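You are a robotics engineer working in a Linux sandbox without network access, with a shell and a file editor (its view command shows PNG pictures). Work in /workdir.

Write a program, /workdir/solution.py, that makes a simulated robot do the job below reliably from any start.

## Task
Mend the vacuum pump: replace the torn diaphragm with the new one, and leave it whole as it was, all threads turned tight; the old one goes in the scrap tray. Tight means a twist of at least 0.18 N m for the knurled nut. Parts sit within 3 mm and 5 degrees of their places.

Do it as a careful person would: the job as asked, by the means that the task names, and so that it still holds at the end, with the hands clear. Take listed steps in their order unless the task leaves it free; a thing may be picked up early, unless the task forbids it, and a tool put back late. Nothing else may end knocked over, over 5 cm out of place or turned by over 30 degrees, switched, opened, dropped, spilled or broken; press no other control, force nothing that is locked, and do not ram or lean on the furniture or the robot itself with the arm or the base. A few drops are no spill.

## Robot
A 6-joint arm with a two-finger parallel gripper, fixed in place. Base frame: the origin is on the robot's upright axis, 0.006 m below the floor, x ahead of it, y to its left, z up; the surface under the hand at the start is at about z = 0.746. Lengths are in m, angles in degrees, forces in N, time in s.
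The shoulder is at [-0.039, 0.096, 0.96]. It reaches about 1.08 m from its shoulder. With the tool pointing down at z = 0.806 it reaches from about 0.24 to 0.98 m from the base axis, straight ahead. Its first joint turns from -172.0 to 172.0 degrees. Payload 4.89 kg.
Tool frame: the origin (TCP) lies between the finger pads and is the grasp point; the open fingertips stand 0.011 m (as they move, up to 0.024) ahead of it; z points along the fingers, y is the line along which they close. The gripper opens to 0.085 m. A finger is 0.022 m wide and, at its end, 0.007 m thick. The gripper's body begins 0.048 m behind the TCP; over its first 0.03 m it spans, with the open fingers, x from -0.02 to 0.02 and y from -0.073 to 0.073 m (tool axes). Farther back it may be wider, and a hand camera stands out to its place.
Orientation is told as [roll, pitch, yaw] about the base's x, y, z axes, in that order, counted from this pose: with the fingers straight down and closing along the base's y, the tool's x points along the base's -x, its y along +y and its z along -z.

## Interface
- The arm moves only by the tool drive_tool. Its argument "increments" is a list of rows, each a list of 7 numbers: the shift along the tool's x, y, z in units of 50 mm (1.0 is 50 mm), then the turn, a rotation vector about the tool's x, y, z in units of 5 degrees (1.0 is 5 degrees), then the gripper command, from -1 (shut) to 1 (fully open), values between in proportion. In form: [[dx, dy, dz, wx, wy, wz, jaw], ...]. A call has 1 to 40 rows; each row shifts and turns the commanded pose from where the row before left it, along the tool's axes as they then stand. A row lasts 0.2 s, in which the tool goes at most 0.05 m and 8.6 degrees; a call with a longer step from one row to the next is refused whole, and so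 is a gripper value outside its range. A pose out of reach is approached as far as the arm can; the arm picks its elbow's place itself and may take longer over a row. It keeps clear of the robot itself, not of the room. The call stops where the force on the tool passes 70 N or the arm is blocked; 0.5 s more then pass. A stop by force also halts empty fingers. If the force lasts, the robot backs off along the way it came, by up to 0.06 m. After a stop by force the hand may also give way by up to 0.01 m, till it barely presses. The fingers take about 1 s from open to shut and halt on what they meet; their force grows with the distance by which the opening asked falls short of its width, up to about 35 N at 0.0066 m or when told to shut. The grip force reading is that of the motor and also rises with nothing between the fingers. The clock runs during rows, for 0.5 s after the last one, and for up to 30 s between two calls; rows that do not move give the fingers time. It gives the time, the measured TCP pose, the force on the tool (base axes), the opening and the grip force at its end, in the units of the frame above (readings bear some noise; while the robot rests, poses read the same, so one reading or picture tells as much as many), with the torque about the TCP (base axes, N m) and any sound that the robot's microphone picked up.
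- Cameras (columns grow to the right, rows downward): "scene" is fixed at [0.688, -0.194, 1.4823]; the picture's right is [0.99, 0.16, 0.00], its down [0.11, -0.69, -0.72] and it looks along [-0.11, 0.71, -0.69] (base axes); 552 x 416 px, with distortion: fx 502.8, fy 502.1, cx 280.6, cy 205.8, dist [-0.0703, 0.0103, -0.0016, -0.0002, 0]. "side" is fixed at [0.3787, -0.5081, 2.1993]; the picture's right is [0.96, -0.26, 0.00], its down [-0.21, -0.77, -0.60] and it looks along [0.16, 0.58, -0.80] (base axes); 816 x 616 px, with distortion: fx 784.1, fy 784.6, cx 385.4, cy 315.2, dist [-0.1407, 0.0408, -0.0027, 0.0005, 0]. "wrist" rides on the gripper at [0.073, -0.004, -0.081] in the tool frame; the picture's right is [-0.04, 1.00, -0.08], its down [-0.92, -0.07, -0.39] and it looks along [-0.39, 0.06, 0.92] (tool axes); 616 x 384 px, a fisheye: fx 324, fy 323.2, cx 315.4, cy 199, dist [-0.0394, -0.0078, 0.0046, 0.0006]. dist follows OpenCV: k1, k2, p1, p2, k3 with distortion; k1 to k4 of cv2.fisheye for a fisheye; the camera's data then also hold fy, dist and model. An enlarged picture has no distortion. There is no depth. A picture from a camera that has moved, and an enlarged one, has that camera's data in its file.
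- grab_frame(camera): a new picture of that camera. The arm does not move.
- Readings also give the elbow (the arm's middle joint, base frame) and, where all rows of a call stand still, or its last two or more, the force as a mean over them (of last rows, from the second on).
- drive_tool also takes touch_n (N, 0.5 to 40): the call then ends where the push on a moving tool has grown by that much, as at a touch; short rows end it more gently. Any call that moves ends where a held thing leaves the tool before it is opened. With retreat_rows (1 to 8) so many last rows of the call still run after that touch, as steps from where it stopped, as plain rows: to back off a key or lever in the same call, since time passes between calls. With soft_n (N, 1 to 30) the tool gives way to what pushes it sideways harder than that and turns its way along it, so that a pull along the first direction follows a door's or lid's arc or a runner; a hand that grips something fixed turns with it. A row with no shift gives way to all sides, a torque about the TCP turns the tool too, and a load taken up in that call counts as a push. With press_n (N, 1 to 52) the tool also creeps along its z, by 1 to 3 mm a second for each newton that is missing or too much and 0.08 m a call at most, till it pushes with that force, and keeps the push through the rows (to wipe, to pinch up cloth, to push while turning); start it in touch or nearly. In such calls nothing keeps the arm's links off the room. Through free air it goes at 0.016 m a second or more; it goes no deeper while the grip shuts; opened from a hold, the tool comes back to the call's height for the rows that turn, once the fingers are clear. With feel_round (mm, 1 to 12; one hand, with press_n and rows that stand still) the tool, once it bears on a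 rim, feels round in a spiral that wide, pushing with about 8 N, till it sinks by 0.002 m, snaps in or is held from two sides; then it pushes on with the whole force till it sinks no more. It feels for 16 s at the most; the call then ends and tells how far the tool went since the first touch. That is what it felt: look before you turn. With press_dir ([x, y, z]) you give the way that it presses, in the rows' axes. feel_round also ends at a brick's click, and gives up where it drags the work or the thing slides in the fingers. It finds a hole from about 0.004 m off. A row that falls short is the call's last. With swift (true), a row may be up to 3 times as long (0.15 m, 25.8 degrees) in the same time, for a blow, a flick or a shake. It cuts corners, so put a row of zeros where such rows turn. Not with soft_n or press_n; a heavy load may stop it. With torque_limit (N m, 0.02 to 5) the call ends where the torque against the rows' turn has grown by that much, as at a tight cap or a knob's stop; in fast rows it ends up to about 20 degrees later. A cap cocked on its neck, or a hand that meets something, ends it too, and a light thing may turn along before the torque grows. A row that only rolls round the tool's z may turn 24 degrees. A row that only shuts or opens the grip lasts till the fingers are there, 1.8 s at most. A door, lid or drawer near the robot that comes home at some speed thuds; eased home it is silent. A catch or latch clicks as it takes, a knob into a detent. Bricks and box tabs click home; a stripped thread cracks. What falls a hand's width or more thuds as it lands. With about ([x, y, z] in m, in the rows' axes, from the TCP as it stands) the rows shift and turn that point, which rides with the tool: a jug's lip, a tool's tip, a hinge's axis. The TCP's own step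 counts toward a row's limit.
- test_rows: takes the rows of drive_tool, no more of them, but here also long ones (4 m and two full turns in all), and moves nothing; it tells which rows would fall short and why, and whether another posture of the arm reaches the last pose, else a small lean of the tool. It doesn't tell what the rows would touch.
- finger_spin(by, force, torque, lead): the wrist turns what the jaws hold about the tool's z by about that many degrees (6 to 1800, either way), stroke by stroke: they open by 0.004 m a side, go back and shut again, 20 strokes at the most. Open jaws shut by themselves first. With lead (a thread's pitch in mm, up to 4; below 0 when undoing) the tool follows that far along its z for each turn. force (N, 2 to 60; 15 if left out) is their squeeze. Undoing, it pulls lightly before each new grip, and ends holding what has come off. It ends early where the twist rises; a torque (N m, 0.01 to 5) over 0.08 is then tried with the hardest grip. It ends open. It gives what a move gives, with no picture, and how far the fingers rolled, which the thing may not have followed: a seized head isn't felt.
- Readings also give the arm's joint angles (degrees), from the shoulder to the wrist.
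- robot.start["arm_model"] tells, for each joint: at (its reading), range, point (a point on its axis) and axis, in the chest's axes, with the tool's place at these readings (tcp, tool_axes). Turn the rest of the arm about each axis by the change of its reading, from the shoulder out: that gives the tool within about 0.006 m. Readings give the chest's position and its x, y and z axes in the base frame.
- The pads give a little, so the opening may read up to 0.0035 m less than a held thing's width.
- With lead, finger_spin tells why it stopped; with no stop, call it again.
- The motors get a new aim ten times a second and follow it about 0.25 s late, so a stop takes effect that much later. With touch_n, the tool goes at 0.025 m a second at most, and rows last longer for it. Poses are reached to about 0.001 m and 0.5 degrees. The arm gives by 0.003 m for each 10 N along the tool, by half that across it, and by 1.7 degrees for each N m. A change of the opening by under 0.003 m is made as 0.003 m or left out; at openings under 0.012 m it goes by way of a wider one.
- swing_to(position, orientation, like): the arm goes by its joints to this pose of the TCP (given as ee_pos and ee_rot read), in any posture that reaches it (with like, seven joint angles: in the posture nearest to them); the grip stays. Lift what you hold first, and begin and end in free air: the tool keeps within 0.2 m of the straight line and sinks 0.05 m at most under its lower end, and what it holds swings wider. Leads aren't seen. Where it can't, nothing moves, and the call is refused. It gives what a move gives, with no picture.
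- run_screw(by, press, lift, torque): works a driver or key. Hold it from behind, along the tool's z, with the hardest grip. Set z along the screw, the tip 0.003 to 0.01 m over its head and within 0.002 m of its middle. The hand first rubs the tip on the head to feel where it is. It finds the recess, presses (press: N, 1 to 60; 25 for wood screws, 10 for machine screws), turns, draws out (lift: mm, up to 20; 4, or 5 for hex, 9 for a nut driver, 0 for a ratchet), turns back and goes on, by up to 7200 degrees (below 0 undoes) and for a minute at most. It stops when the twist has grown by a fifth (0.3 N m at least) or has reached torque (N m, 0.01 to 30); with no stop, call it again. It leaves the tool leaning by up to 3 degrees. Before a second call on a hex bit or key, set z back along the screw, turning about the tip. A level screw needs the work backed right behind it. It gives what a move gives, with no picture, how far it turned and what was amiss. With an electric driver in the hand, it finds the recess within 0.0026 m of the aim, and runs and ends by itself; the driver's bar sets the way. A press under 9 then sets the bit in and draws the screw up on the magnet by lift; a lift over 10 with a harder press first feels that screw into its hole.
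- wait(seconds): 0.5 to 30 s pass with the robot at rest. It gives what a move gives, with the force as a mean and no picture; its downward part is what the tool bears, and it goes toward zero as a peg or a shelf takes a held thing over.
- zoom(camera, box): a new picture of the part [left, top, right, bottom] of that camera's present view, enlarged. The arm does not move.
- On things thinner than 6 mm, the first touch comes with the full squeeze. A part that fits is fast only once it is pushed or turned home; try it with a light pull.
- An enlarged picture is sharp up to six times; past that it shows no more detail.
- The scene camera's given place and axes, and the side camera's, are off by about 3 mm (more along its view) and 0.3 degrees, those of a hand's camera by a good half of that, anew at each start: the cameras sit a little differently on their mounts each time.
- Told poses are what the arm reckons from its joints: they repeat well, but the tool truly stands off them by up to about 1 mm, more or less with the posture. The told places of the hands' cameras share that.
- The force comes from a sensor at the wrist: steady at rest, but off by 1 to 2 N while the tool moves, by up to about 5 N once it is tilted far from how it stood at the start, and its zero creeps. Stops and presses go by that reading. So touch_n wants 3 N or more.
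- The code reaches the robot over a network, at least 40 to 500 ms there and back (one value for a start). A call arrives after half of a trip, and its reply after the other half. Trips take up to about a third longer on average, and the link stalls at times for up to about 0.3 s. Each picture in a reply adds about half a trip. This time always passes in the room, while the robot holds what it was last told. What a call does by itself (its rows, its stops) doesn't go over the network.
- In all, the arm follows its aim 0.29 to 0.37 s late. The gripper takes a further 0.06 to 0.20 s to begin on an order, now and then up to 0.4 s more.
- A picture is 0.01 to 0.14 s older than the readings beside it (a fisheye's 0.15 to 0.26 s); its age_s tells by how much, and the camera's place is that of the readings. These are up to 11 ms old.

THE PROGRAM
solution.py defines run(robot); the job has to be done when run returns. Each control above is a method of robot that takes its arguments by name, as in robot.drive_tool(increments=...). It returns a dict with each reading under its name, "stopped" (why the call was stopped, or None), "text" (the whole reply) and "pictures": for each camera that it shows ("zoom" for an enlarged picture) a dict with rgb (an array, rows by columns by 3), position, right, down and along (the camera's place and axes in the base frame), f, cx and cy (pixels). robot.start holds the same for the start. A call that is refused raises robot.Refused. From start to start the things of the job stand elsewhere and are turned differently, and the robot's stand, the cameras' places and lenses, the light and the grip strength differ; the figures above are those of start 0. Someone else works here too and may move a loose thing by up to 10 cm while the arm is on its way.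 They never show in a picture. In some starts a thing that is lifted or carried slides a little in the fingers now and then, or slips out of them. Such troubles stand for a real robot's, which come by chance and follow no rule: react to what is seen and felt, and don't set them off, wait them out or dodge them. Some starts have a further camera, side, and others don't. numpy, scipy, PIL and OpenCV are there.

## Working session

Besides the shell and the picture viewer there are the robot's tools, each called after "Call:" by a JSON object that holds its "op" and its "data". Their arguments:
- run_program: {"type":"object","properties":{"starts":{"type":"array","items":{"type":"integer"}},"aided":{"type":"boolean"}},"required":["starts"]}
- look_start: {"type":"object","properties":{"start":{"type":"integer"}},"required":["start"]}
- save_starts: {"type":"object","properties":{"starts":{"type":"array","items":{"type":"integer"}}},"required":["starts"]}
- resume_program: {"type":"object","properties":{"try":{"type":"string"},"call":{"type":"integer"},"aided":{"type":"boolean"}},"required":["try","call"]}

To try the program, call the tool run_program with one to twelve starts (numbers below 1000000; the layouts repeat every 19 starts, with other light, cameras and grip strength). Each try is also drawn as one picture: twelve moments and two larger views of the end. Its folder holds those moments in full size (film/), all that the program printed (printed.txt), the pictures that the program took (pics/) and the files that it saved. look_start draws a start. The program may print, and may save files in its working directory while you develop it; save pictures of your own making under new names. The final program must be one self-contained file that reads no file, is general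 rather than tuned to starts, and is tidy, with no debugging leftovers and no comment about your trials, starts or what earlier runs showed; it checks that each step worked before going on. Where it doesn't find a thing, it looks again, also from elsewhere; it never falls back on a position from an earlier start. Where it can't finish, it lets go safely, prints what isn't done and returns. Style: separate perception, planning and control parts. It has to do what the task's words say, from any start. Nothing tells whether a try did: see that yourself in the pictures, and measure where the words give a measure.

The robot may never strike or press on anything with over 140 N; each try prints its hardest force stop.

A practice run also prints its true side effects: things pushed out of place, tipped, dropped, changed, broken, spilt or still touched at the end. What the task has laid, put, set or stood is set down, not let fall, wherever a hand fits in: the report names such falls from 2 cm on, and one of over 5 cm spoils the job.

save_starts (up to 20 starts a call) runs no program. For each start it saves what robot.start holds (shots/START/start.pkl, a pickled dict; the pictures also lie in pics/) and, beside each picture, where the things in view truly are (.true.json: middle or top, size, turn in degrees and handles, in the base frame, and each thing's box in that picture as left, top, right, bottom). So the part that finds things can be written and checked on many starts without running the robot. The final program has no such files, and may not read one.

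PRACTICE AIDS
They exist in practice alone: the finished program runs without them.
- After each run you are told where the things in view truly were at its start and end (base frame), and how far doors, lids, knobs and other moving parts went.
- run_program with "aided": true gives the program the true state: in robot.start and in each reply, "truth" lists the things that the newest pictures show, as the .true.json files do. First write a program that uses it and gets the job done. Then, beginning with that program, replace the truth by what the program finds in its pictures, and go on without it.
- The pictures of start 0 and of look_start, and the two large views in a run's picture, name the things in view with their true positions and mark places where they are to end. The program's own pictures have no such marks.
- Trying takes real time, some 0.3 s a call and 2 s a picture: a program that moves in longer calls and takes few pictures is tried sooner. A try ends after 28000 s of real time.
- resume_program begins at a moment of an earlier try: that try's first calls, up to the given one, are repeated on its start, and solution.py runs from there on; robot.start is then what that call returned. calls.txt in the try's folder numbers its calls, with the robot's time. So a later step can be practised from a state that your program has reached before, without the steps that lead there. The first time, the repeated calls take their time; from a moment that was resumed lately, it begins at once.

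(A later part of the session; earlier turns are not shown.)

```bash
cd /workdir; mkdir -p dev; cat > dev/mont.py <<'E'
import pickle,cv2,numpy as np,json
for cam in ['scene','wrist']:
  for part in range(2):
    ims=[]
    for i in range(part*10,part*10+10):
        s=pickle.load(open(f'shots/{i}/start.pkl','rb'))
        im=s['pictures'][cam]['rgb'][:,:,::-1].copy()
        im=cv2.resize(im,(552,416) if cam=='scene' else (552,344))
        cv2.putText(im,str(i),(5,25),0,1,(0,255,255),2)
        ims.append(im)
    ims+= [ims[0]*0]*2
    cv2.imwrite(f'dev/m_{cam}{part}.png',np.vstack([np.hstack(ims[r*3:r*3+3]) for r in range(4)]))
for i in range(20):
    s=pickle.load(open(f'shots/{i}/start.pkl','rb'))
    print(i,s['ee_pos'],s['ee_rot'],{k:(v['rgb'].shape,np.round(v['position'],2).tolist(),v['f'],v.get('model')) for k,v in s['pictures'].items()})
    t=json.load(open(f'shots/{i}/pics/000_scene.true.json'))
    print(t)
E
python3 dev/mont.py | cut -c1-1300
```

```text
0 [0.3744, 0.5167, 1.0292] [0.0, 0.1, -0.2] {'scene': ((416, 552, 3), [0.69, -0.19, 1.48], 502.8, 'radial'), 'wrist': ((384, 616, 3), [0.3, 0.51, 1.11], 324.0, 'fisheye'), 'side': ((616, 816, 3), [0.38, -0.51, 2.2], 784.1, 'radial')}
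{'time_s': 0.0, 'things': [{'name': 'new diaphragm', 'centre': [0.702, 0.244, 0.756], 'size': [0.039, 0.039, 0.019], 'yaw': 89.0, 'tilt': 0, 'foot_top_z': [0.745, 0.767], 'box': [317, 331, 341, 353]}, {'name': 'pump head', 'centre': [0.648, 0.423, 0.812], 'size': [0.103, 0.05, 0.023], 'yaw': -56.0, 'tilt': 0, 'foot_top_z': [0.8, 0.824], 'box': [286, 208, 333, 257]}, {'name': 'knurled nut', 'centre': [0.625, 0.457, 0.835], 'size': [0.024, 0.024, 0.021], 'yaw': -172.0, 'tilt': 0, 'foot_top_z': [0.824, 0.846], 'box': [294, 202, 308, 218]}, {'name': 'knurled nut', 'centre': [0.669, 0.406, 0.834], 'size': [0.024, 0.024, 0.021], 'yaw': -56.0, 'tilt': 0, 'foot_top_z': [0.824, 0.845], 'box': [314, 225, 329, 240]}, {'name': 'scrap tray', 'top': [0.761, 0.364, 0.75], 'size': [0.103, 0.083], 'yaw': 67.0}]}
1 [0.5596, 0.0387, 1.0941] [0.0, -0.1, 0.0] {'scene': ((416, 552, 3), [0.28, -0.51, 1.53], 518.0, 'radial'), 'wrist': ((384, 616, 3), [0.48, 0.04, 1.18], 288.9, 'fisheye'), 'side': ((616, 816, 3), [0.08, 0.66, 1.68], 753.5, 'radial')}
{'time_s': 0.0, 'things': [{'name': 'new diaphragm', 'centre': [0.582, -0.171, 0.748], 'size': [0.037, 0.037, 0.019], 'yaw': 44.0, 'tilt': 0, 'foot_top_z': [0.738, 0.758], 'box': [291, 320, 312, 340]}, {'name': 'pump head', 'centre': [0.616, -0.069, 0.803], 'size': [0.099, 0.049, 0.022], 'yaw': -89.0, 'tilt': 0, 'foot_top_z': [0.791, 0.814], 'box': [256, 234, 308, 285]}, {'name': 'knurled nut', 'centre': [0.615, -0.03, 0.825], 'size': [0.023, 0.023, 0.021], 'yaw': 19.0, 'tilt': 0, 'foot_top_z': [0.815, 0.836], 'box': [264, 232, 278, 246]}, {'name': 'knurled nut', 'centre': [0.623, -0.093, 0.824], 'size': [0.023, 0.023, 0.021], 'yaw': 25.0, 'tilt': 0, 'foot_top_z': [0.814, 0.835], 'box': [289, 252, 303, 268]}, {'name': 'scrap tray', 'top': [0.707, -0.203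, 0.743], 'size': [0.104, 0.084], 'yaw': 152.0}, {'name': 'pump leaflet', 'centre': [0.914, -0.023, 0.882], 'size': [0.452, 0.207, 0.285], 'yaw': -90.0, 'tilt': 0, 'foot_top_z': [0.739, 1.025], 'box': [283, 28, 535, 298]}, {'name': 'scrap tray', 'centre': [0.707, -0.203, 0.752], 'size': [0.11, 0.09, 0.026], 'yaw': 152.0, 'tilt': 0, 'foot_top_z': [0.739, 0.765], 'box': [334, 278, 406, 332]}]}
2 [0.5383, -0.2614, 1.0386] [0.0, -0.1, 0.0] {'scene': ((416, 552, 3), [0.1, -0.82, 1.48], 512.9, 'radial'), 'wrist': ((384, 616, 3), [0.46, -0.26, 1.12], 323.9, 'fisheye'), 'side': ((616, 816, 3), [0.31, 0.38, 1.44], 704.2, 'radial')}
{'time_s': 0.0, 'things': [{'name': 'new diaphragm', 'centre': [0.408, -0.15, 0.756], 'size': [0.04, 0.04, 0.02], 'yaw': -149.0, 'tilt': 0, 'foot_top_z': [0.745, 0.767], 'box': [235, 229, 255, 245]}, {'name': 'pump head', 'centre': [0.547, -0.228, 0.815], 'size': [0.106, 0.052, 0.024], 'yaw': -89.0, 'tilt': 0, 'foot_top_z': [0.803, 0.827], 'box': [300, 189, 349, 234]}, {'name': 'knurled nut', 'centre': [0.546, -0.186, 0.838], 'size': [0.025, 0.025, 0.022], 'yaw': -89.0, 'tilt': 0, 'foot_top_z': [0.827, 0.849], 'box': [308, 184, 322, 199]}, {'name': 'knurled nut', 'centre': [0.555, -0.254, 0.838], 'size': [0.025, 0.025, 0.022], 'yaw': -89.0, 'tilt': 0, 'foot_top_z': [0.827, 0.849], 'box': [331, 202, 345, 217]}, {'name': 'scrap tray', 'top': [0.533, -0.415, 0.75], 'size': [0.109, 0.084], 'yaw': -81.0}, {'name': 'scrap tray', 'centre': [0.533, -0.415, 0.759], 'size': [0.116, 0.09, 0.025], 'yaw': -81.0, 'tilt': 0, 'foot_top_z': [0.746, 0.771], 'box': [336, 267, 415, 336]}, {'name': 'pump leaflet', 'centre': [0.835, -0.219, 0.877], 'size': [0.413, 0.19, 0.261], 'yaw': -92.0, 'tilt': 0, 'foot_top_z': [0.746, 1.007], 'box': [342, 42, 555, 266]}, {'name': 'brown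 banana plug', 'centre': [0.619, -0.486, 0.752], 'size': [0.012, 0.012, 0.054], 'yaw': 103.0, 'tilt': 90, 'foot_top_z': [0.746, 
3 [0.5725, -0.0116, 1.0853] [0.0, 0.0, 0.1] {'scene': ((416, 552, 3), [0.16, -0.69, 1.58], 392.3, 'radial'), 'wrist': ((384, 616, 3), [0.49, -0.02, 1.17], 304.3, 'fisheye'), 'side': ((616, 816, 3), [-0.24, 0.59, 1.65], 784.1, 'radial')}
{'time_s': 0.0, 'things': [{'name': 'new diaphragm', 'centre': [0.378, -0.387, 0.759], 'size': [0.041, 0.041, 0.021], 'yaw': 66.0, 'tilt': 0, 'foot_top_z': [0.747, 0.77], 'box': [279, 307, 297, 325]}, {'name': 'pump head', 'centre': [0.562, -0.063, 0.819], 'size': [0.109, 0.054, 0.025], 'yaw': -84.0, 'tilt': 0, 'foot_top_z': [0.806, 0.831], 'box': [262, 158, 300, 191]}, {'name': 'knurled nut', 'centre': [0.558, -0.02, 0.842], 'size': [0.026, 0.026, 0.023], 'yaw': -84.0, 'tilt': 0, 'foot_top_z': [0.831, 0.854], 'box': [268, 155, 278, 165]}, {'name': 'knurled nut', 'centre': [0.573, -0.089, 0.844], 'size': [0.026, 0.026, 0.023], 'yaw': 87.0, 'tilt': 0, 'foot_top_z': [0.832, 0.855], 'box': [287, 167, 296, 178]}, {'name': 'scrap tray', 'top': [0.513, -0.246, 0.752], 'size': [0.103, 0.082], 'yaw': 123.0}, {'name': 'pump leaflet', 'centre': [0.794, 0.015, 0.892], 'size': [0.453, 0.208, 0.286], 'yaw': -74.0, 'tilt': 0, 'foot_top_z': [0.748, 1.035], 'box': [257, 36, 433, 204]}, {'name': 'scrap tray', 'centre': [0.513, -0.246, 0.76], 'size': [0.109, 0.087, 0.023], 'yaw': 123.0, 'tilt': 0, 'foot_top_z': [0.748, 0.772], 'box': [278, 223, 329, 266]}]}
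4 [0.2587, -0.5345, 1.1119] [-0.1, -0.1, 0.0] {'scene': ((416, 552, 3), [0.37, 0.14, 1.59], 488.8, 'radial'), 'wrist': ((384, 616, 3), [0.17, -0.53, 1.2], 304.4, 'fisheye'), 'side': ((616, 816, 3), [0.13, -0.94, 1.41], 780.2, 'radial')}
{'time_s': 0.0, 'things': [{'name': 'new diaphragm', 'centre': [0.663, -0.202, 0.758], 'size': [0.042, 0.042, 0.021], 'yaw': 30.0, 'tilt': 0, 'foot_top_z': [0.746, 0.769], 'box': [161, 305, 184, 328]}, {'name': 'pump head', 'centre': [0.561, -0.395, 0.819], 'size': [0.112, 0.055, 0.025], 'yaw': -95.0, 'tilt': 0, 'foot_top_z': [0.807, 0.832], 'box': [227, 205, 271, 255]}, {'name': 'knurled nut', 'centre': [0.565, -0.35, 0.843], 'size': [0.026, 0.026, 0.023], 'yaw': -95.0, 'tilt': 0, 'foot_top_z': [0.832, 0.855], 'box': [234, 226, 249, 242]}, {'name': 'knurled nut', 'centre': [0.567, -0.423, 0.845], 'size': [0.026, 0.026, 0.023], 'yaw': 15.0, 'tilt': 0, 'foot_top_z': [0.833, 0.856], 'box': [245, 197, 258, 212]}, {'name': 'scrap tray', 'top': [0.435, -0.481, 0.751], 'size': [0.096, 0.084], 'yaw': -153.0}, {'name': 'scrap tray', 'centre': [0.435, -0.481, 0.759], 'size': [0.102, 0.09, 0.024], 'yaw': -153.0, 'tilt': 0, 'foot_top_z': [0.747, 0.771], 'box': [293, 198, 349, 244]}, {'name': 'red banana plug', 'centre': [0.4, -0.735, 0.753], 'size': [0.012, 0.012, 0.054], 'yaw': 38.0, 'tilt': 90, 'foot_top_z': [0.747, 0.759], 'box': [344, 141, 365, 150]}]}
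5 [0.3035, -0.3304, 1.1042] [0.1, 0.0, 0.0] {'scene': ((416, 552, 3), [0.27, 0.26, 1.52], 523.2, 'radial'), 'wrist': ((384, 616, 3), [0.23, -0.33, 1.19], 291.3, 'fisheye'), 'side': ((616, 816, 3), [-0.02, -0.99, 1.54], 784.1, 'radial')}
{'time_s': 0.0, 'things': [{'name': 'new diaphragm', 'centre': [0.736, -0.205, 0.756], 'size': [0.043, 0.043, 0.022], 'yaw': -31.0, 'tilt': 0, 'foot_top_z': [0.744, 0.768], 'box': [204, 237, 226, 256]}, {'name': 'pump head', 'centre': [0.575, -0.229, 0.819], 'size': [0.114, 0.056, 0.026], 'yaw': -94.0, 'tilt': 0, 'foot_top_z': [0.806, 0.832], 'box': [260, 228, 319, 284]}, {'name': 'knurled nut', 'centre': [0.578, -0.184, 0.844], 'size': [0.027, 0.027, 0.024], 'yaw': 134.0, 'tilt': 0, 'foot_top_z': [0.832, 0.856], 'box': [268, 248, 285, 266]}, {'name': 'knurled nut', 'centre': [0.582, -0.257, 0.844], 'size': [0.027, 0.027, 0.024], 'yaw': 125.0, 'tilt': 0, 'foot_top_z': [0.832, 0.856], 'box': [290, 219, 306, 237]}, {'name': 'scrap tray', 'top': [0.646, -0.343, 0.752], 'size': [0.113, 0.089], 'yaw': 169.0}, {'name': 'red banana plug', 'centre': [0.438, -0.538, 0.751], 'size': [0.012, 0.012, 0.054], 'yaw': 83.0, 'tilt': 90, 'foot_top_z': [0.745, 0.757], 'box': [419, 194, 434, 210]}]}
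6 [0.4377, 0.3469, 1.0235] [0.0, 0.0, 0.0] {'scene': ((416, 552, 3), [-0.52, 0.31, 1.52], 518.0, 'radial'), 'wrist': ((384, 616, 3), [0.36, 0.35, 1.1], 316.4, 'fisheye'), 'side': ((616, 816, 3), [-0.81, -0.19, 2.13], 784.1, 'radial')}
{'time_s': 0.0, 'things': [{'name': 'new diaphragm', 'centre': [0.261, 0.363, 0.751], 'size': [0.039, 0.039, 0.02], 'yaw': 49.0, 'tilt': 0, 'foot_top_z': [0.74, 0.763], 'box': [363, 246, 383, 261]}, {'name': 'pump head', 'centre': [0.135, 0.529, 0.808], 'size': [0.103, 0.051, 0.023], 'yaw': -4.0, 'tilt': 0, 'foot_top_z': [0.796, 0.82], 'box': [254, 234, 298, 279]}, {'name': 'knurled nut', 'centre': [0.094, 0.532, 0.83], 'size': [0.024, 0.024, 0.021], 'yaw': -4.0, 'tilt': 0, 'foot_top_z': [0.82, 0.841], 'box': [262, 251, 276, 266]}, {'name': 'knurled nut', 'centre': [0.16, 0.535, 0.831], 'size': [0.024, 0.024, 0.021], 'yaw': -114.0, 'tilt': 0, 'foot_top_z': [0.82, 0.842], 'box': [274, 226, 287, 241]}, {'name': 'scrap tray', 'top': [0.327, 0.52, 0.745], 'size': [0.105, 0.089], 'yaw': 165.0}, {'name': 'red banana plug', 'centre': [0.457, 0.36, 0.747], 'size': [0.012, 0.012, 0.054], 'yaw': 156.0, 'tilt': 90, 'foot_top_z': [0.741, 0.753], 'box': [384, 191, 399, 203]}, {'name': 'yellow banana plug', 'centre': [0.436, 0.462, 0.747], 'size': [0.012, 0.012, 0.054], 'yaw': 176.0, 'tilt': 90, 'foot_top_z': [0.741, 0.753], 'box': [342, 186, 352, 199]}, {'name': 'blue banana plug', 'centre': [0.499, 0.451, 0.747], 'size': [0.012, 0.012, 0.054], 'yaw': -142.0, 'tilt': 90, 'foot_top_z': [0.741,
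7 [0.5606, 0.01, 1.0415] [0.0, 0.0, 0.0] {'scene': ((416, 552, 3), [-0.01, -0.72, 1.82], 507.8, 'radial'), 'wrist': ((384, 616, 3), [0.48, 0.02, 1.13], 302.7, 'fisheye'), 'side': ((616, 816, 3), [0.78, -0.74, 1.56], 591.1, 'radial')}
{'time_s': 0.0, 'things': [{'name': 'new diaphragm', 'centre': [0.8, -0.454, 0.741], 'size': [0.041, 0.041, 0.021], 'yaw': 134.0, 'tilt': 0, 'foot_top_z': [0.73, 0.752], 'box': [380, 251, 396, 265]}, {'name': 'pump head', 'centre': [0.58, -0.185, 0.801], 'size': [0.11, 0.054, 0.025], 'yaw': -101.0, 'tilt': 0, 'foot_top_z': [0.789, 0.814], 'box': [236, 224, 276, 261]}, {'name': 'knurled nut', 'centre': [0.588, -0.143, 0.825], 'size': [0.026, 0.026, 0.023], 'yaw': -101.0, 'tilt': 0, 'foot_top_z': [0.814, 0.836], 'box': [241, 221, 251, 233]}, {'name': 'knurled nut', 'centre': [0.584, -0.213, 0.825], 'size': [0.026, 0.026, 0.023], 'yaw': -101.0, 'tilt': 0, 'foot_top_z': [0.814, 0.836], 'box': [261, 236, 272, 247]}, {'name': 'scrap tray', 'top': [0.58, -0.339, 0.735], 'size': [0.105, 0.091], 'yaw': -113.0}, {'name': 'pump leaflet', 'centre': [0.859, -0.145, 0.858], 'size': [0.403, 0.185, 0.255], 'yaw': -107.0, 'tilt': 0, 'foot_top_z': [0.731, 0.986], 'box': [246, 84, 380, 253]}]}
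8 [0.5535, -0.0921, 1.033] [0.1, 0.0, 0.0] {'scene': ((416, 552, 3), [0.04, -0.7, 1.77], 518.0, 'radial'), 'wrist': ((384, 616, 3), [0.47, -0.09, 1.12], 293.5, 'fisheye'), 'side': ((616, 816, 3), [0.22, 0.61, 1.77], 784.1, 'radial')}
{'time_s': 0.0, 'things': [{'name': 'new diaphragm', 'centre': [0.589, -0.289, 0.747], 'size': [0.041, 0.041, 0.021], 'yaw': -155.0, 'tilt': 0, 'foot_top_z': [0.735, 0.759], 'box': [323, 292, 341, 307]}, {'name': 'pump head', 'centre': [0.597, -0.071, 0.807], 'size': [0.109, 0.054, 0.025], 'yaw': -91.0, 'tilt': 0, 'foot_top_z': [0.794, 0.819], 'box': [252, 205, 294, 243]}, {'name': 'knurled nut', 'centre': [0.598, -0.028, 0.83], 'size': [0.026, 0.026, 0.023], 'yaw': -91.0, 'tilt': 0, 'foot_top_z': [0.819, 0.842], 'box': [258, 202, 269, 214]}, {'name': 'knurled nut', 'centre': [0.605, -0.098, 0.83], 'size': [0.026, 0.026, 0.023], 'yaw': -91.0, 'tilt': 0, 'foot_top_z': [0.819, 0.842], 'box': [279, 217, 290, 229]}, {'name': 'scrap tray', 'top': [0.702, -0.139, 0.741], 'size': [0.099, 0.089], 'yaw': -116.0}, {'name': 'scrap tray', 'centre': [0.702, -0.139, 0.75], 'size': [0.105, 0.096, 0.027], 'yaw': -116.0, 'tilt': 0, 'foot_top_z': [0.737, 0.763], 'box': [299, 214, 346, 256]}, {'name': 'yellow banana plug', 'centre': [0.534, -0.311, 0.742], 'size': [0.012, 0.012, 0.054], 'yaw': 133.0, 'tilt': 90, 'foot_top_z': [0.737, 0.748], 'box': [309, 316, 334, 322]}, {'name': 'pump leaflet', 'centre': [0.891, -0.039, 0.86], 'size': [0.39, 0.179, 0.246], 'yaw': -92.0, 'tilt': 0, 'foot_top_z': [0
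9 [0.5465, 0.1238, 1.0154] [0.0, 0.0, 0.0] {'scene': ((416, 552, 3), [0.92, -0.6, 1.44], 458.6, 'radial'), 'wrist': ((384, 616, 3), [0.46, 0.12, 1.1], 320.6, 'fisheye'), 'side': ((616, 816, 3), [-0.01, 0.37, 1.44], 768.7, 'radial')}
{'time_s': 0.0, 'things': [{'name': 'new diaphragm', 'centre': [0.71, -0.163, 0.744], 'size': [0.043, 0.043, 0.022], 'yaw': -54.0, 'tilt': 0, 'foot_top_z': [0.731, 0.756], 'box': [254, 336, 277, 358]}, {'name': 'pump head', 'centre': [0.713, 0.255, 0.806], 'size': [0.114, 0.056, 0.026], 'yaw': -52.0, 'tilt': 0, 'foot_top_z': [0.793, 0.819], 'box': [320, 171, 357, 207]}, {'name': 'knurled nut', 'centre': [0.686, 0.291, 0.831], 'size': [0.027, 0.027, 0.024], 'yaw': -52.0, 'tilt': 0, 'foot_top_z': [0.819, 0.842], 'box': [327, 164, 340, 177]}, {'name': 'knurled nut', 'centre': [0.737, 0.238, 0.831], 'size': [0.027, 0.027, 0.024], 'yaw': -52.0, 'tilt': 0, 'foot_top_z': [0.819, 0.842], 'box': [342, 181, 355, 194]}, {'name': 'scrap tray', 'top': [0.777, 0.336, 0.736], 'size': [0.108, 0.079], 'yaw': 123.0}, {'name': 'scrap tray', 'centre': [0.777, 0.336, 0.745], 'size': [0.114, 0.085, 0.024], 'yaw': 123.0, 'tilt': 0, 'foot_top_z': [0.732, 0.757], 'box': [354, 181, 395, 216]}, {'name': 'yellow banana plug', 'centre': [0.838, 0.011, 0.738], 'size': [0.012, 0.012, 0.054], 'yaw': 108.0, 'tilt': 90, 'foot_top_z': [0.732, 0.744], 'box': [357, 289, 364, 312]}, {'name': 'red banana plug', 'centre': [0.821, -0.062, 0.738], 'size': [0.012, 0.012, 0.054], 'yaw': 144.0, 'tilt': 90, 'foot_top_z': [0.
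10 [0.545, -0.1604, 1.0915] [0.1, 0.0, -0.1] {'scene': ((416, 552, 3), [0.3, 0.61, 1.57], 512.9, 'radial'), 'wrist': ((384, 616, 3), [0.46, -0.16, 1.18], 320.0, 'fisheye'), 'side': ((616, 816, 3), [0.1, -0.6, 1.5], 784.1, 'radial')}
{'time_s': 0.0, 'things': [{'name': 'new diaphragm', 'centre': [0.33, 0.028, 0.758], 'size': [0.038, 0.038, 0.019], 'yaw': 38.0, 'tilt': 0, 'foot_top_z': [0.747, 0.769], 'box': [395, 315, 416, 335]}, {'name': 'pump head', 'centre': [0.584, 0.044, 0.813], 'size': [0.101, 0.05, 0.023], 'yaw': -78.0, 'tilt': 0, 'foot_top_z': [0.802, 0.825], 'box': [259, 243, 297, 289]}, {'name': 'knurled nut', 'centre': [0.576, 0.083, 0.835], 'size': [0.024, 0.024, 0.021], 'yaw': -78.0, 'tilt': 0, 'foot_top_z': [0.825, 0.846], 'box': [266, 263, 280, 278]}, {'name': 'knurled nut', 'centre': [0.597, 0.021, 0.836], 'size': [0.024, 0.024, 0.021], 'yaw': -94.0, 'tilt': 0, 'foot_top_z': [0.826, 0.847], 'box': [272, 236, 285, 251]}, {'name': 'scrap tray', 'top': [0.634, -0.098, 0.752], 'size': [0.11, 0.089], 'yaw': 21.0}, {'name': 'yellow banana plug', 'centre': [0.596, -0.229, 0.754], 'size': [0.012, 0.012, 0.054], 'yaw': 92.0, 'tilt': 90, 'foot_top_z': [0.748, 0.76], 'box': [322, 187, 333, 203]}, {'name': 'red banana plug', 'centre': [0.532, -0.248, 0.754], 'size': [0.012, 0.012, 0.054], 'yaw': 74.0, 'tilt': 90, 'foot_top_z': [0.748, 0.76], 'box': [348, 192, 364, 205]}, {'name': 'scrap tray', 'centre': [0.634, -0.098, 0.76], 'size': [0.117, 0.095, 0.023], 'yaw': 21.0, 'tilt': 0, 'foot_top_z': [0.748, 0.7
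11 [0.5022, -0.3528, 1.0503] [0.0, 0.0, 0.0] {'scene': ((416, 552, 3), [0.05, 0.56, 1.61], 512.9, 'radial'), 'wrist': ((384, 616, 3), [0.43, -0.35, 1.14], 300.3, 'fisheye'), 'side': ((616, 816, 3), [0.64, -0.84, 1.59], 623.5, 'radial')}
{'time_s': 0.0, 'things': [{'name': 'new diaphragm', 'centre': [0.633, -0.575, 0.742], 'size': [0.04, 0.04, 0.02], 'yaw': -23.0, 'tilt': 0, 'foot_top_z': [0.731, 0.753], 'box': [341, 185, 355, 195]}, {'name': 'pump head', 'centre': [0.595, -0.149, 0.8], 'size': [0.105, 0.052, 0.024], 'yaw': -82.0, 'tilt': 0, 'foot_top_z': [0.788, 0.812], 'box': [250, 243, 289, 278]}, {'name': 'knurled nut', 'centre': [0.589, -0.107, 0.824], 'size': [0.025, 0.025, 0.022], 'yaw': -59.0, 'tilt': 0, 'foot_top_z': [0.813, 0.835], 'box': [257, 253, 268, 266]}, {'name': 'knurled nut', 'centre': [0.606, -0.173, 0.823], 'size': [0.025, 0.025, 0.022], 'yaw': -82.0, 'tilt': 0, 'foot_top_z': [0.812, 0.834], 'box': [269, 236, 279, 248]}, {'name': 'scrap tray', 'top': [0.656, -0.326, 0.737], 'size': [0.111, 0.079], 'yaw': 101.0}, {'name': 'red banana plug', 'centre': [0.509, -0.44, 0.738], 'size': [0.012, 0.012, 0.054], 'yaw': 94.0, 'tilt': 90, 'foot_top_z': [0.732, 0.744], 'box': [358, 222, 368, 234]}, {'name': 'yellow banana plug', 'centre': [0.586, -0.443, 0.738], 'size': [0.012, 0.012, 0.054], 'yaw': 112.0, 'tilt': 90, 'foot_top_z': [0.732, 0.744], 'box': [335, 211, 341, 224]}, {'name': 'scrap tray', 'centre': [0.656, -0.326, 0.746], 'size': [0.117, 0.085, 0.026], 'yaw': 101.0, 'tilt': 0, 'foot_top_z': [0.
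12 [0.5938, -0.0204, 1.1204] [0.0, 0.0, 0.0] {'scene': ((416, 552, 3), [0.32, 0.37, 1.55], 495.4, 'radial'), 'wrist': ((384, 616, 3), [0.51, -0.02, 1.2], 307.8, 'fisheye'), 'side': ((616, 816, 3), [0.04, -0.87, 1.81], 784.1, 'radial')}
{'time_s': 0.0, 'things': [{'name': 'new diaphragm', 'centre': [0.691, -0.064, 0.749], 'size': [0.041, 0.041, 0.02], 'yaw': -145.0, 'tilt': 0, 'foot_top_z': [0.737, 0.76], 'box': [131, 295, 152, 315]}, {'name': 'pump head', 'centre': [0.556, -0.236, 0.807], 'size': [0.107, 0.053, 0.024], 'yaw': -95.0, 'tilt': 0, 'foot_top_z': [0.795, 0.819], 'box': [210, 212, 252, 257]}, {'name': 'knurled nut', 'centre': [0.56, -0.194, 0.831], 'size': [0.025, 0.025, 0.022], 'yaw': 57.0, 'tilt': 0, 'foot_top_z': [0.82, 0.842], 'box': [217, 229, 231, 244]}, {'name': 'knurled nut', 'centre': [0.562, -0.263, 0.83], 'size': [0.025, 0.025, 0.022], 'yaw': -95.0, 'tilt': 0, 'foot_top_z': [0.819, 0.842], 'box': [228, 203, 241, 218]}, {'name': 'scrap tray', 'top': [0.392, -0.24, 0.742], 'size': [0.101, 0.09], 'yaw': -64.0}, {'name': 'pump leaflet', 'centre': [0.855, -0.232, 0.877], 'size': [0.441, 0.202, 0.278], 'yaw': -94.0, 'tilt': 0, 'foot_top_z': [0.738, 1.017], 'box': [-16, 89, 189, 323]}]}
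13 [0.557, -0.2918, 1.0742] [0.0, 0.0, 0.0] {'scene': ((416, 552, 3), [0.41, 0.5, 1.81], 528.4, 'radial'), 'wrist': ((384, 616, 3), [0.48, -0.29, 1.16], 316.4, 'fisheye'), 'side': ((616, 816, 3), [0.82, -0.68, 1.54], 702.4, 'radial')}
{'time_s': 0.0, 'things': [{'name': 'new diaphragm', 'centre': [0.847, -0.11, 0.756], 'size': [0.037, 0.037, 0.018], 'yaw': -126.0, 'tilt': 0, 'foot_top_z': [0.745, 0.766], 'box': [186, 258, 201, 272]}, {'name': 'pump head', 'centre': [0.667, -0.148, 0.809], 'size': [0.098, 0.048, 0.022], 'yaw': -97.0, 'tilt': 0, 'foot_top_z': [0.798, 0.82], 'box': [248, 248, 284, 285]}, {'name': 'knurled nut', 'centre': [0.671, -0.109, 0.832], 'size': [0.023, 0.023, 0.02], 'yaw': -90.0, 'tilt': 0, 'foot_top_z': [0.822, 0.842], 'box': [254, 263, 265, 274]}, {'name': 'knurled nut', 'centre': [0.671, -0.172, 0.832], 'size': [0.023, 0.023, 0.02], 'yaw': -66.0, 'tilt': 0, 'foot_top_z': [0.822, 0.842], 'box': [265, 241, 275, 253]}, {'name': 'scrap tray', 'top': [0.725, -0.318, 0.751], 'size': [0.109, 0.08], 'yaw': -135.0}, {'name': 'yellow banana plug', 'centre': [0.592, -0.409, 0.752], 'size': [0.012, 0.012, 0.054], 'yaw': 83.0, 'tilt': 90, 'foot_top_z': [0.746, 0.758], 'box': [327, 201, 337, 216]}, {'name': 'red banana plug', 'centre': [0.54, -0.426, 0.752], 'size': [0.012, 0.012, 0.054], 'yaw': 105.0, 'tilt': 90, 'foot_top_z': [0.746, 0.758], 'box': [350, 201, 355, 217]}, {'name': 'scrap tray', 'centre': [0.725, -0.318, 0.76], 'size': [0.116, 0.086, 0.026], 'yaw': -135.0, 'tilt': 0, 'foot_top_z': [
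14 [0.399, 0.2152, 1.0933] [0.0, -0.1, 0.1] {'scene': ((416, 552, 3), [1.2, 0.01, 1.42], 443.6, 'radial'), 'wrist': ((384, 616, 3), [0.31, 0.22, 1.18], 324.6, 'fisheye'), 'side': ((616, 816, 3), [-0.17, 0.25, 1.64], 581.6, 'radial')}
{'time_s': 0.0, 'things': [{'name': 'new diaphragm', 'centre': [0.731, 0.242, 0.744], 'size': [0.04, 0.04, 0.02], 'yaw': 135.0, 'tilt': 0, 'foot_top_z': [0.733, 0.754], 'box': [269, 343, 290, 363]}, {'name': 'pump head', 'centre': [0.41, 0.596, 0.801], 'size': [0.105, 0.051, 0.024], 'yaw': -11.0, 'tilt': 0, 'foot_top_z': [0.789, 0.813], 'box': [329, 179, 361, 207]}, {'name': 'knurled nut', 'centre': [0.369, 0.603, 0.824], 'size': [0.025, 0.025, 0.022], 'yaw': -11.0, 'tilt': 0, 'foot_top_z': [0.813, 0.835], 'box': [335, 173, 345, 184]}, {'name': 'knurled nut', 'centre': [0.436, 0.599, 0.824], 'size': [0.025, 0.025, 0.022], 'yaw': -147.0, 'tilt': 0, 'foot_top_z': [0.814, 0.835], 'box': [349, 185, 359, 196]}, {'name': 'scrap tray', 'top': [0.549, 0.593, 0.738], 'size': [0.107, 0.08], 'yaw': -118.0}]}
15 [0.4471, -0.265, 1.0669] [-0.1, 0.0, 0.0] {'scene': ((416, 552, 3), [0.08, 0.33, 1.57], 523.2, 'radial'), 'wrist': ((384, 616, 3), [0.37, -0.26, 1.15], 306.8, 'fisheye'), 'side': ((616, 816, 3), [0.68, -0.52, 1.63], 776.4, 'radial')}
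{'time_s': 0.0, 'things': [{'name': 'new diaphragm', 'centre': [0.413, 0.019, 0.741], 'size': [0.042, 0.042, 0.021], 'yaw': 135.0, 'tilt': 0, 'foot_top_z': [0.729, 0.753], 'box': [336, 322, 361, 345]}, {'name': 'pump head', 'centre': [0.601, -0.061, 0.803], 'size': [0.113, 0.055, 0.025], 'yaw': -90.0, 'tilt': 0, 'foot_top_z': [0.79, 0.816], 'box': [302, 203, 365, 246]}, {'name': 'knurled nut', 'centre': [0.601, -0.017, 0.827], 'size': [0.027, 0.027, 0.023], 'yaw': -90.0, 'tilt': 0, 'foot_top_z': [0.815, 0.839], 'box': [309, 211, 324, 228]}, {'name': 'knurled nut', 'centre': [0.61, -0.089, 0.829], 'size': [0.027, 0.027, 0.023], 'yaw': 92.0, 'tilt': 0, 'foot_top_z': [0.817, 0.84], 'box': [339, 195, 354, 211]}, {'name': 'scrap tray', 'top': [0.711, -0.163, 0.734], 'size': [0.103, 0.081], 'yaw': -87.0}, {'name': 'yellow banana plug', 'centre': [0.572, -0.325, 0.736], 'size': [0.012, 0.012, 0.054], 'yaw': 117.0, 'tilt': 90, 'foot_top_z': [0.731, 0.742], 'box': [439, 197, 449, 215]}, {'name': 'red banana plug', 'centre': [0.503, -0.439, 0.736], 'size': [0.012, 0.012, 0.054], 'yaw': 34.0, 'tilt': 90, 'foot_top_z': [0.731, 0.742]}, {'name': 'brown banana plug', 'centre': [0.627, -0.321, 0.736], 'size': [0.012, 0.012, 0.054], 'yaw': 86.0, 'tilt': 90, 'foot_top_z': [0.731, 0.742], 'box': [
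16 [0.5608, -0.0884, 1.0675] [0.0, 0.0, 0.0] {'scene': ((416, 552, 3), [-0.12, -0.31, 1.61], 460.8, 'radial'), 'wrist': ((384, 616, 3), [0.48, -0.09, 1.15], 311.5, 'fisheye'), 'side': ((616, 816, 3), [1.13, -0.39, 1.61], 598.1, 'radial')}
{'time_s': 0.0, 'things': [{'name': 'new diaphragm', 'centre': [0.626, -0.501, 0.754], 'size': [0.042, 0.042, 0.021], 'yaw': -79.0, 'tilt': 0, 'foot_top_z': [0.743, 0.766], 'box': [270, 223, 287, 236]}, {'name': 'pump head', 'centre': [0.505, -0.658, 0.815], 'size': [0.111, 0.055, 0.025], 'yaw': -177.0, 'tilt': 0, 'foot_top_z': [0.802, 0.828], 'box': [337, 215, 376, 257]}, {'name': 'knurled nut', 'centre': [0.549, -0.655, 0.84], 'size': [0.026, 0.026, 0.023], 'yaw': -19.0, 'tilt': 0, 'foot_top_z': [0.828, 0.851], 'box': [346, 209, 358, 222]}, {'name': 'knurled nut', 'centre': [0.478, -0.667, 0.84], 'size': [0.026, 0.026, 0.023], 'yaw': 40.0, 'tilt': 0, 'foot_top_z': [0.828, 0.851], 'box': [361, 231, 374, 244]}, {'name': 'scrap tray', 'top': [0.336, -0.726, 0.748], 'size': [0.104, 0.085], 'yaw': -69.0}]}
17 [0.1035, 0.5387, 1.0751] [-0.2, 0.0, -0.2] {'scene': ((416, 552, 3), [0.87, 0.18, 1.58], 419.8, 'radial'), 'wrist': ((384, 616, 3), [0.03, 0.54, 1.16], 331.6, 'fisheye'), 'side': ((616, 816, 3), [-0.24, 0.87, 1.85], 768.7, 'radial')}
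{'time_s': 0.0, 'things': [{'name': 'new diaphragm', 'centre': [0.43, 0.653, 0.755], 'size': [0.041, 0.041, 0.021], 'yaw': 156.0, 'tilt': 0, 'foot_top_z': [0.744, 0.767], 'box': [321, 221, 338, 235]}, {'name': 'pump head', 'centre': [0.48, 0.467, 0.816], 'size': [0.11, 0.054, 0.025], 'yaw': -11.0, 'tilt': 0, 'foot_top_z': [0.803, 0.828], 'box': [259, 237, 298, 287]}, {'name': 'knurled nut', 'centre': [0.438, 0.476, 0.84], 'size': [0.026, 0.026, 0.023], 'yaw': 128.0, 'tilt': 0, 'foot_top_z': [0.829, 0.851], 'box': [266, 233, 278, 247]}, {'name': 'knurled nut', 'centre': [0.509, 0.47, 0.84], 'size': [0.026, 0.026, 0.023], 'yaw': -11.0, 'tilt': 0, 'foot_top_z': [0.828, 0.851], 'box': [282, 257, 295, 272]}, {'name': 'scrap tray', 'top': [0.662, 0.451, 0.749], 'size': [0.111, 0.09], 'yaw': 6.0}]}
18 [0.6297, 0.136, 1.027] [0.0, 0.1, -0.1] {'scene': ((416, 552, 3), [0.29, 0.59, 1.38], 451.3, 'radial'), 'wrist': ((384, 616, 3), [0.55, 0.14, 1.11], 313.9, 'fisheye'), 'side': ((616, 816, 3), [-0.07, -0.61, 1.38], 694.0, 'radial')}
{'time_s': 0.0, 'things': [{'name': 'new diaphragm', 'centre': [0.376, -0.338, 0.755], 'size': [0.04, 0.04, 0.02], 'yaw': 113.0, 'tilt': 0, 'foot_top_z': [0.744, 0.766], 'box': [344, 250, 361, 263]}, {'name': 'pump head', 'centre': [0.623, -0.196, 0.814], 'size': [0.107, 0.052, 0.024], 'yaw': -99.0, 'tilt': 0, 'foot_top_z': [0.802, 0.826], 'box': [214, 237, 255, 270]}, {'name': 'knurled nut', 'centre': [0.629, -0.154, 0.837], 'size': [0.025, 0.025, 0.022], 'yaw': 28.0, 'tilt': 0, 'foot_top_z': [0.826, 0.849], 'box': [220, 244, 232, 257]}, {'name': 'knurled nut', 'centre': [0.626, -0.223, 0.838], 'size': [0.025, 0.025, 0.022], 'yaw': 78.0, 'tilt': 0, 'foot_top_z': [0.827, 0.849], 'box': [234, 229, 244, 240]}, {'name': 'scrap tray', 'top': [0.64, -0.369,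 0.75], 'size': [0.107, 0.09], 'yaw': -104.0}]}
19 [0.5439, 0.1355, 1.0223] [0.0, 0.0, 0.0] {'scene': ((416, 552, 3), [-0.08, 0.72, 1.33], 516.2, 'radial'), 'wrist': ((384, 616, 3), [0.47, 0.14, 1.11], 331.6, 'fisheye'), 'side': ((616, 816, 3), [0.53, -0.61, 1.5], 768.7, 'radial')}
{'time_s': 0.0, 'things': [{'name': 'new diaphragm', 'centre': [0.702, 0.245, 0.756], 'size': [0.039, 0.039, 0.019], 'yaw': 89.0, 'tilt': 0, 'foot_top_z': [0.745, 0.767], 'box': [308, 266, 327, 280]}, {'name': 'pump head', 'centre': [0.648, 0.423, 0.812], 'size': [0.103, 0.05, 0.023], 'yaw': -56.0, 'tilt': 0, 'foot_top_z': [0.8, 0.824], 'box': [220, 265, 270, 304]}, {'name': 'knurled nut', 'centre': [0.625, 0.457, 0.835], 'size': [0.024, 0.024, 0.021], 'yaw': -172.0, 'tilt': 0, 'foot_top_z': [0.824, 0.846], 'box': [227, 272, 242, 287]}, {'name': 'knurled nut', 'centre': [0.668, 0.407, 0.834], 'size': [0.024, 0.024, 0.021], 'yaw': -56.0, 'tilt': 0, 'foot_top_z': [0.824, 0.845], 'box': [246, 255, 258, 269]}, {'name': 'scrap tray', 'top': [0.761, 0.364, 0.75], 'size': [0.103, 0.083], 'yaw': 67.0}, {'name': 'red banana plug', 'centre': [0.728, 0.087, 0.752], 'size': [0.012, 0.012, 0.054], 'yaw': 166.0, 'tilt': 90, 'foot_top_z': [0.746, 0.758], 'box': [368, 245, 377, 258]}, {'name': 'yellow banana plug', 'centre': [0.794, 0.129, 0.752], 'size': [0.012, 0.012, 0.054], 'yaw': 123.0, 'tilt': 90, 'foot_top_z': [0.746, 0.758], 'box': [336, 236, 349, 248]}, {'name': 'scrap tray', 'centre': [0.761, 0.364, 0.758], 'size': [0.109, 0.089, 0.024], 'yaw': 67.0, 'tilt': 0, 'foot_top_z': [0.746, 0.
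```

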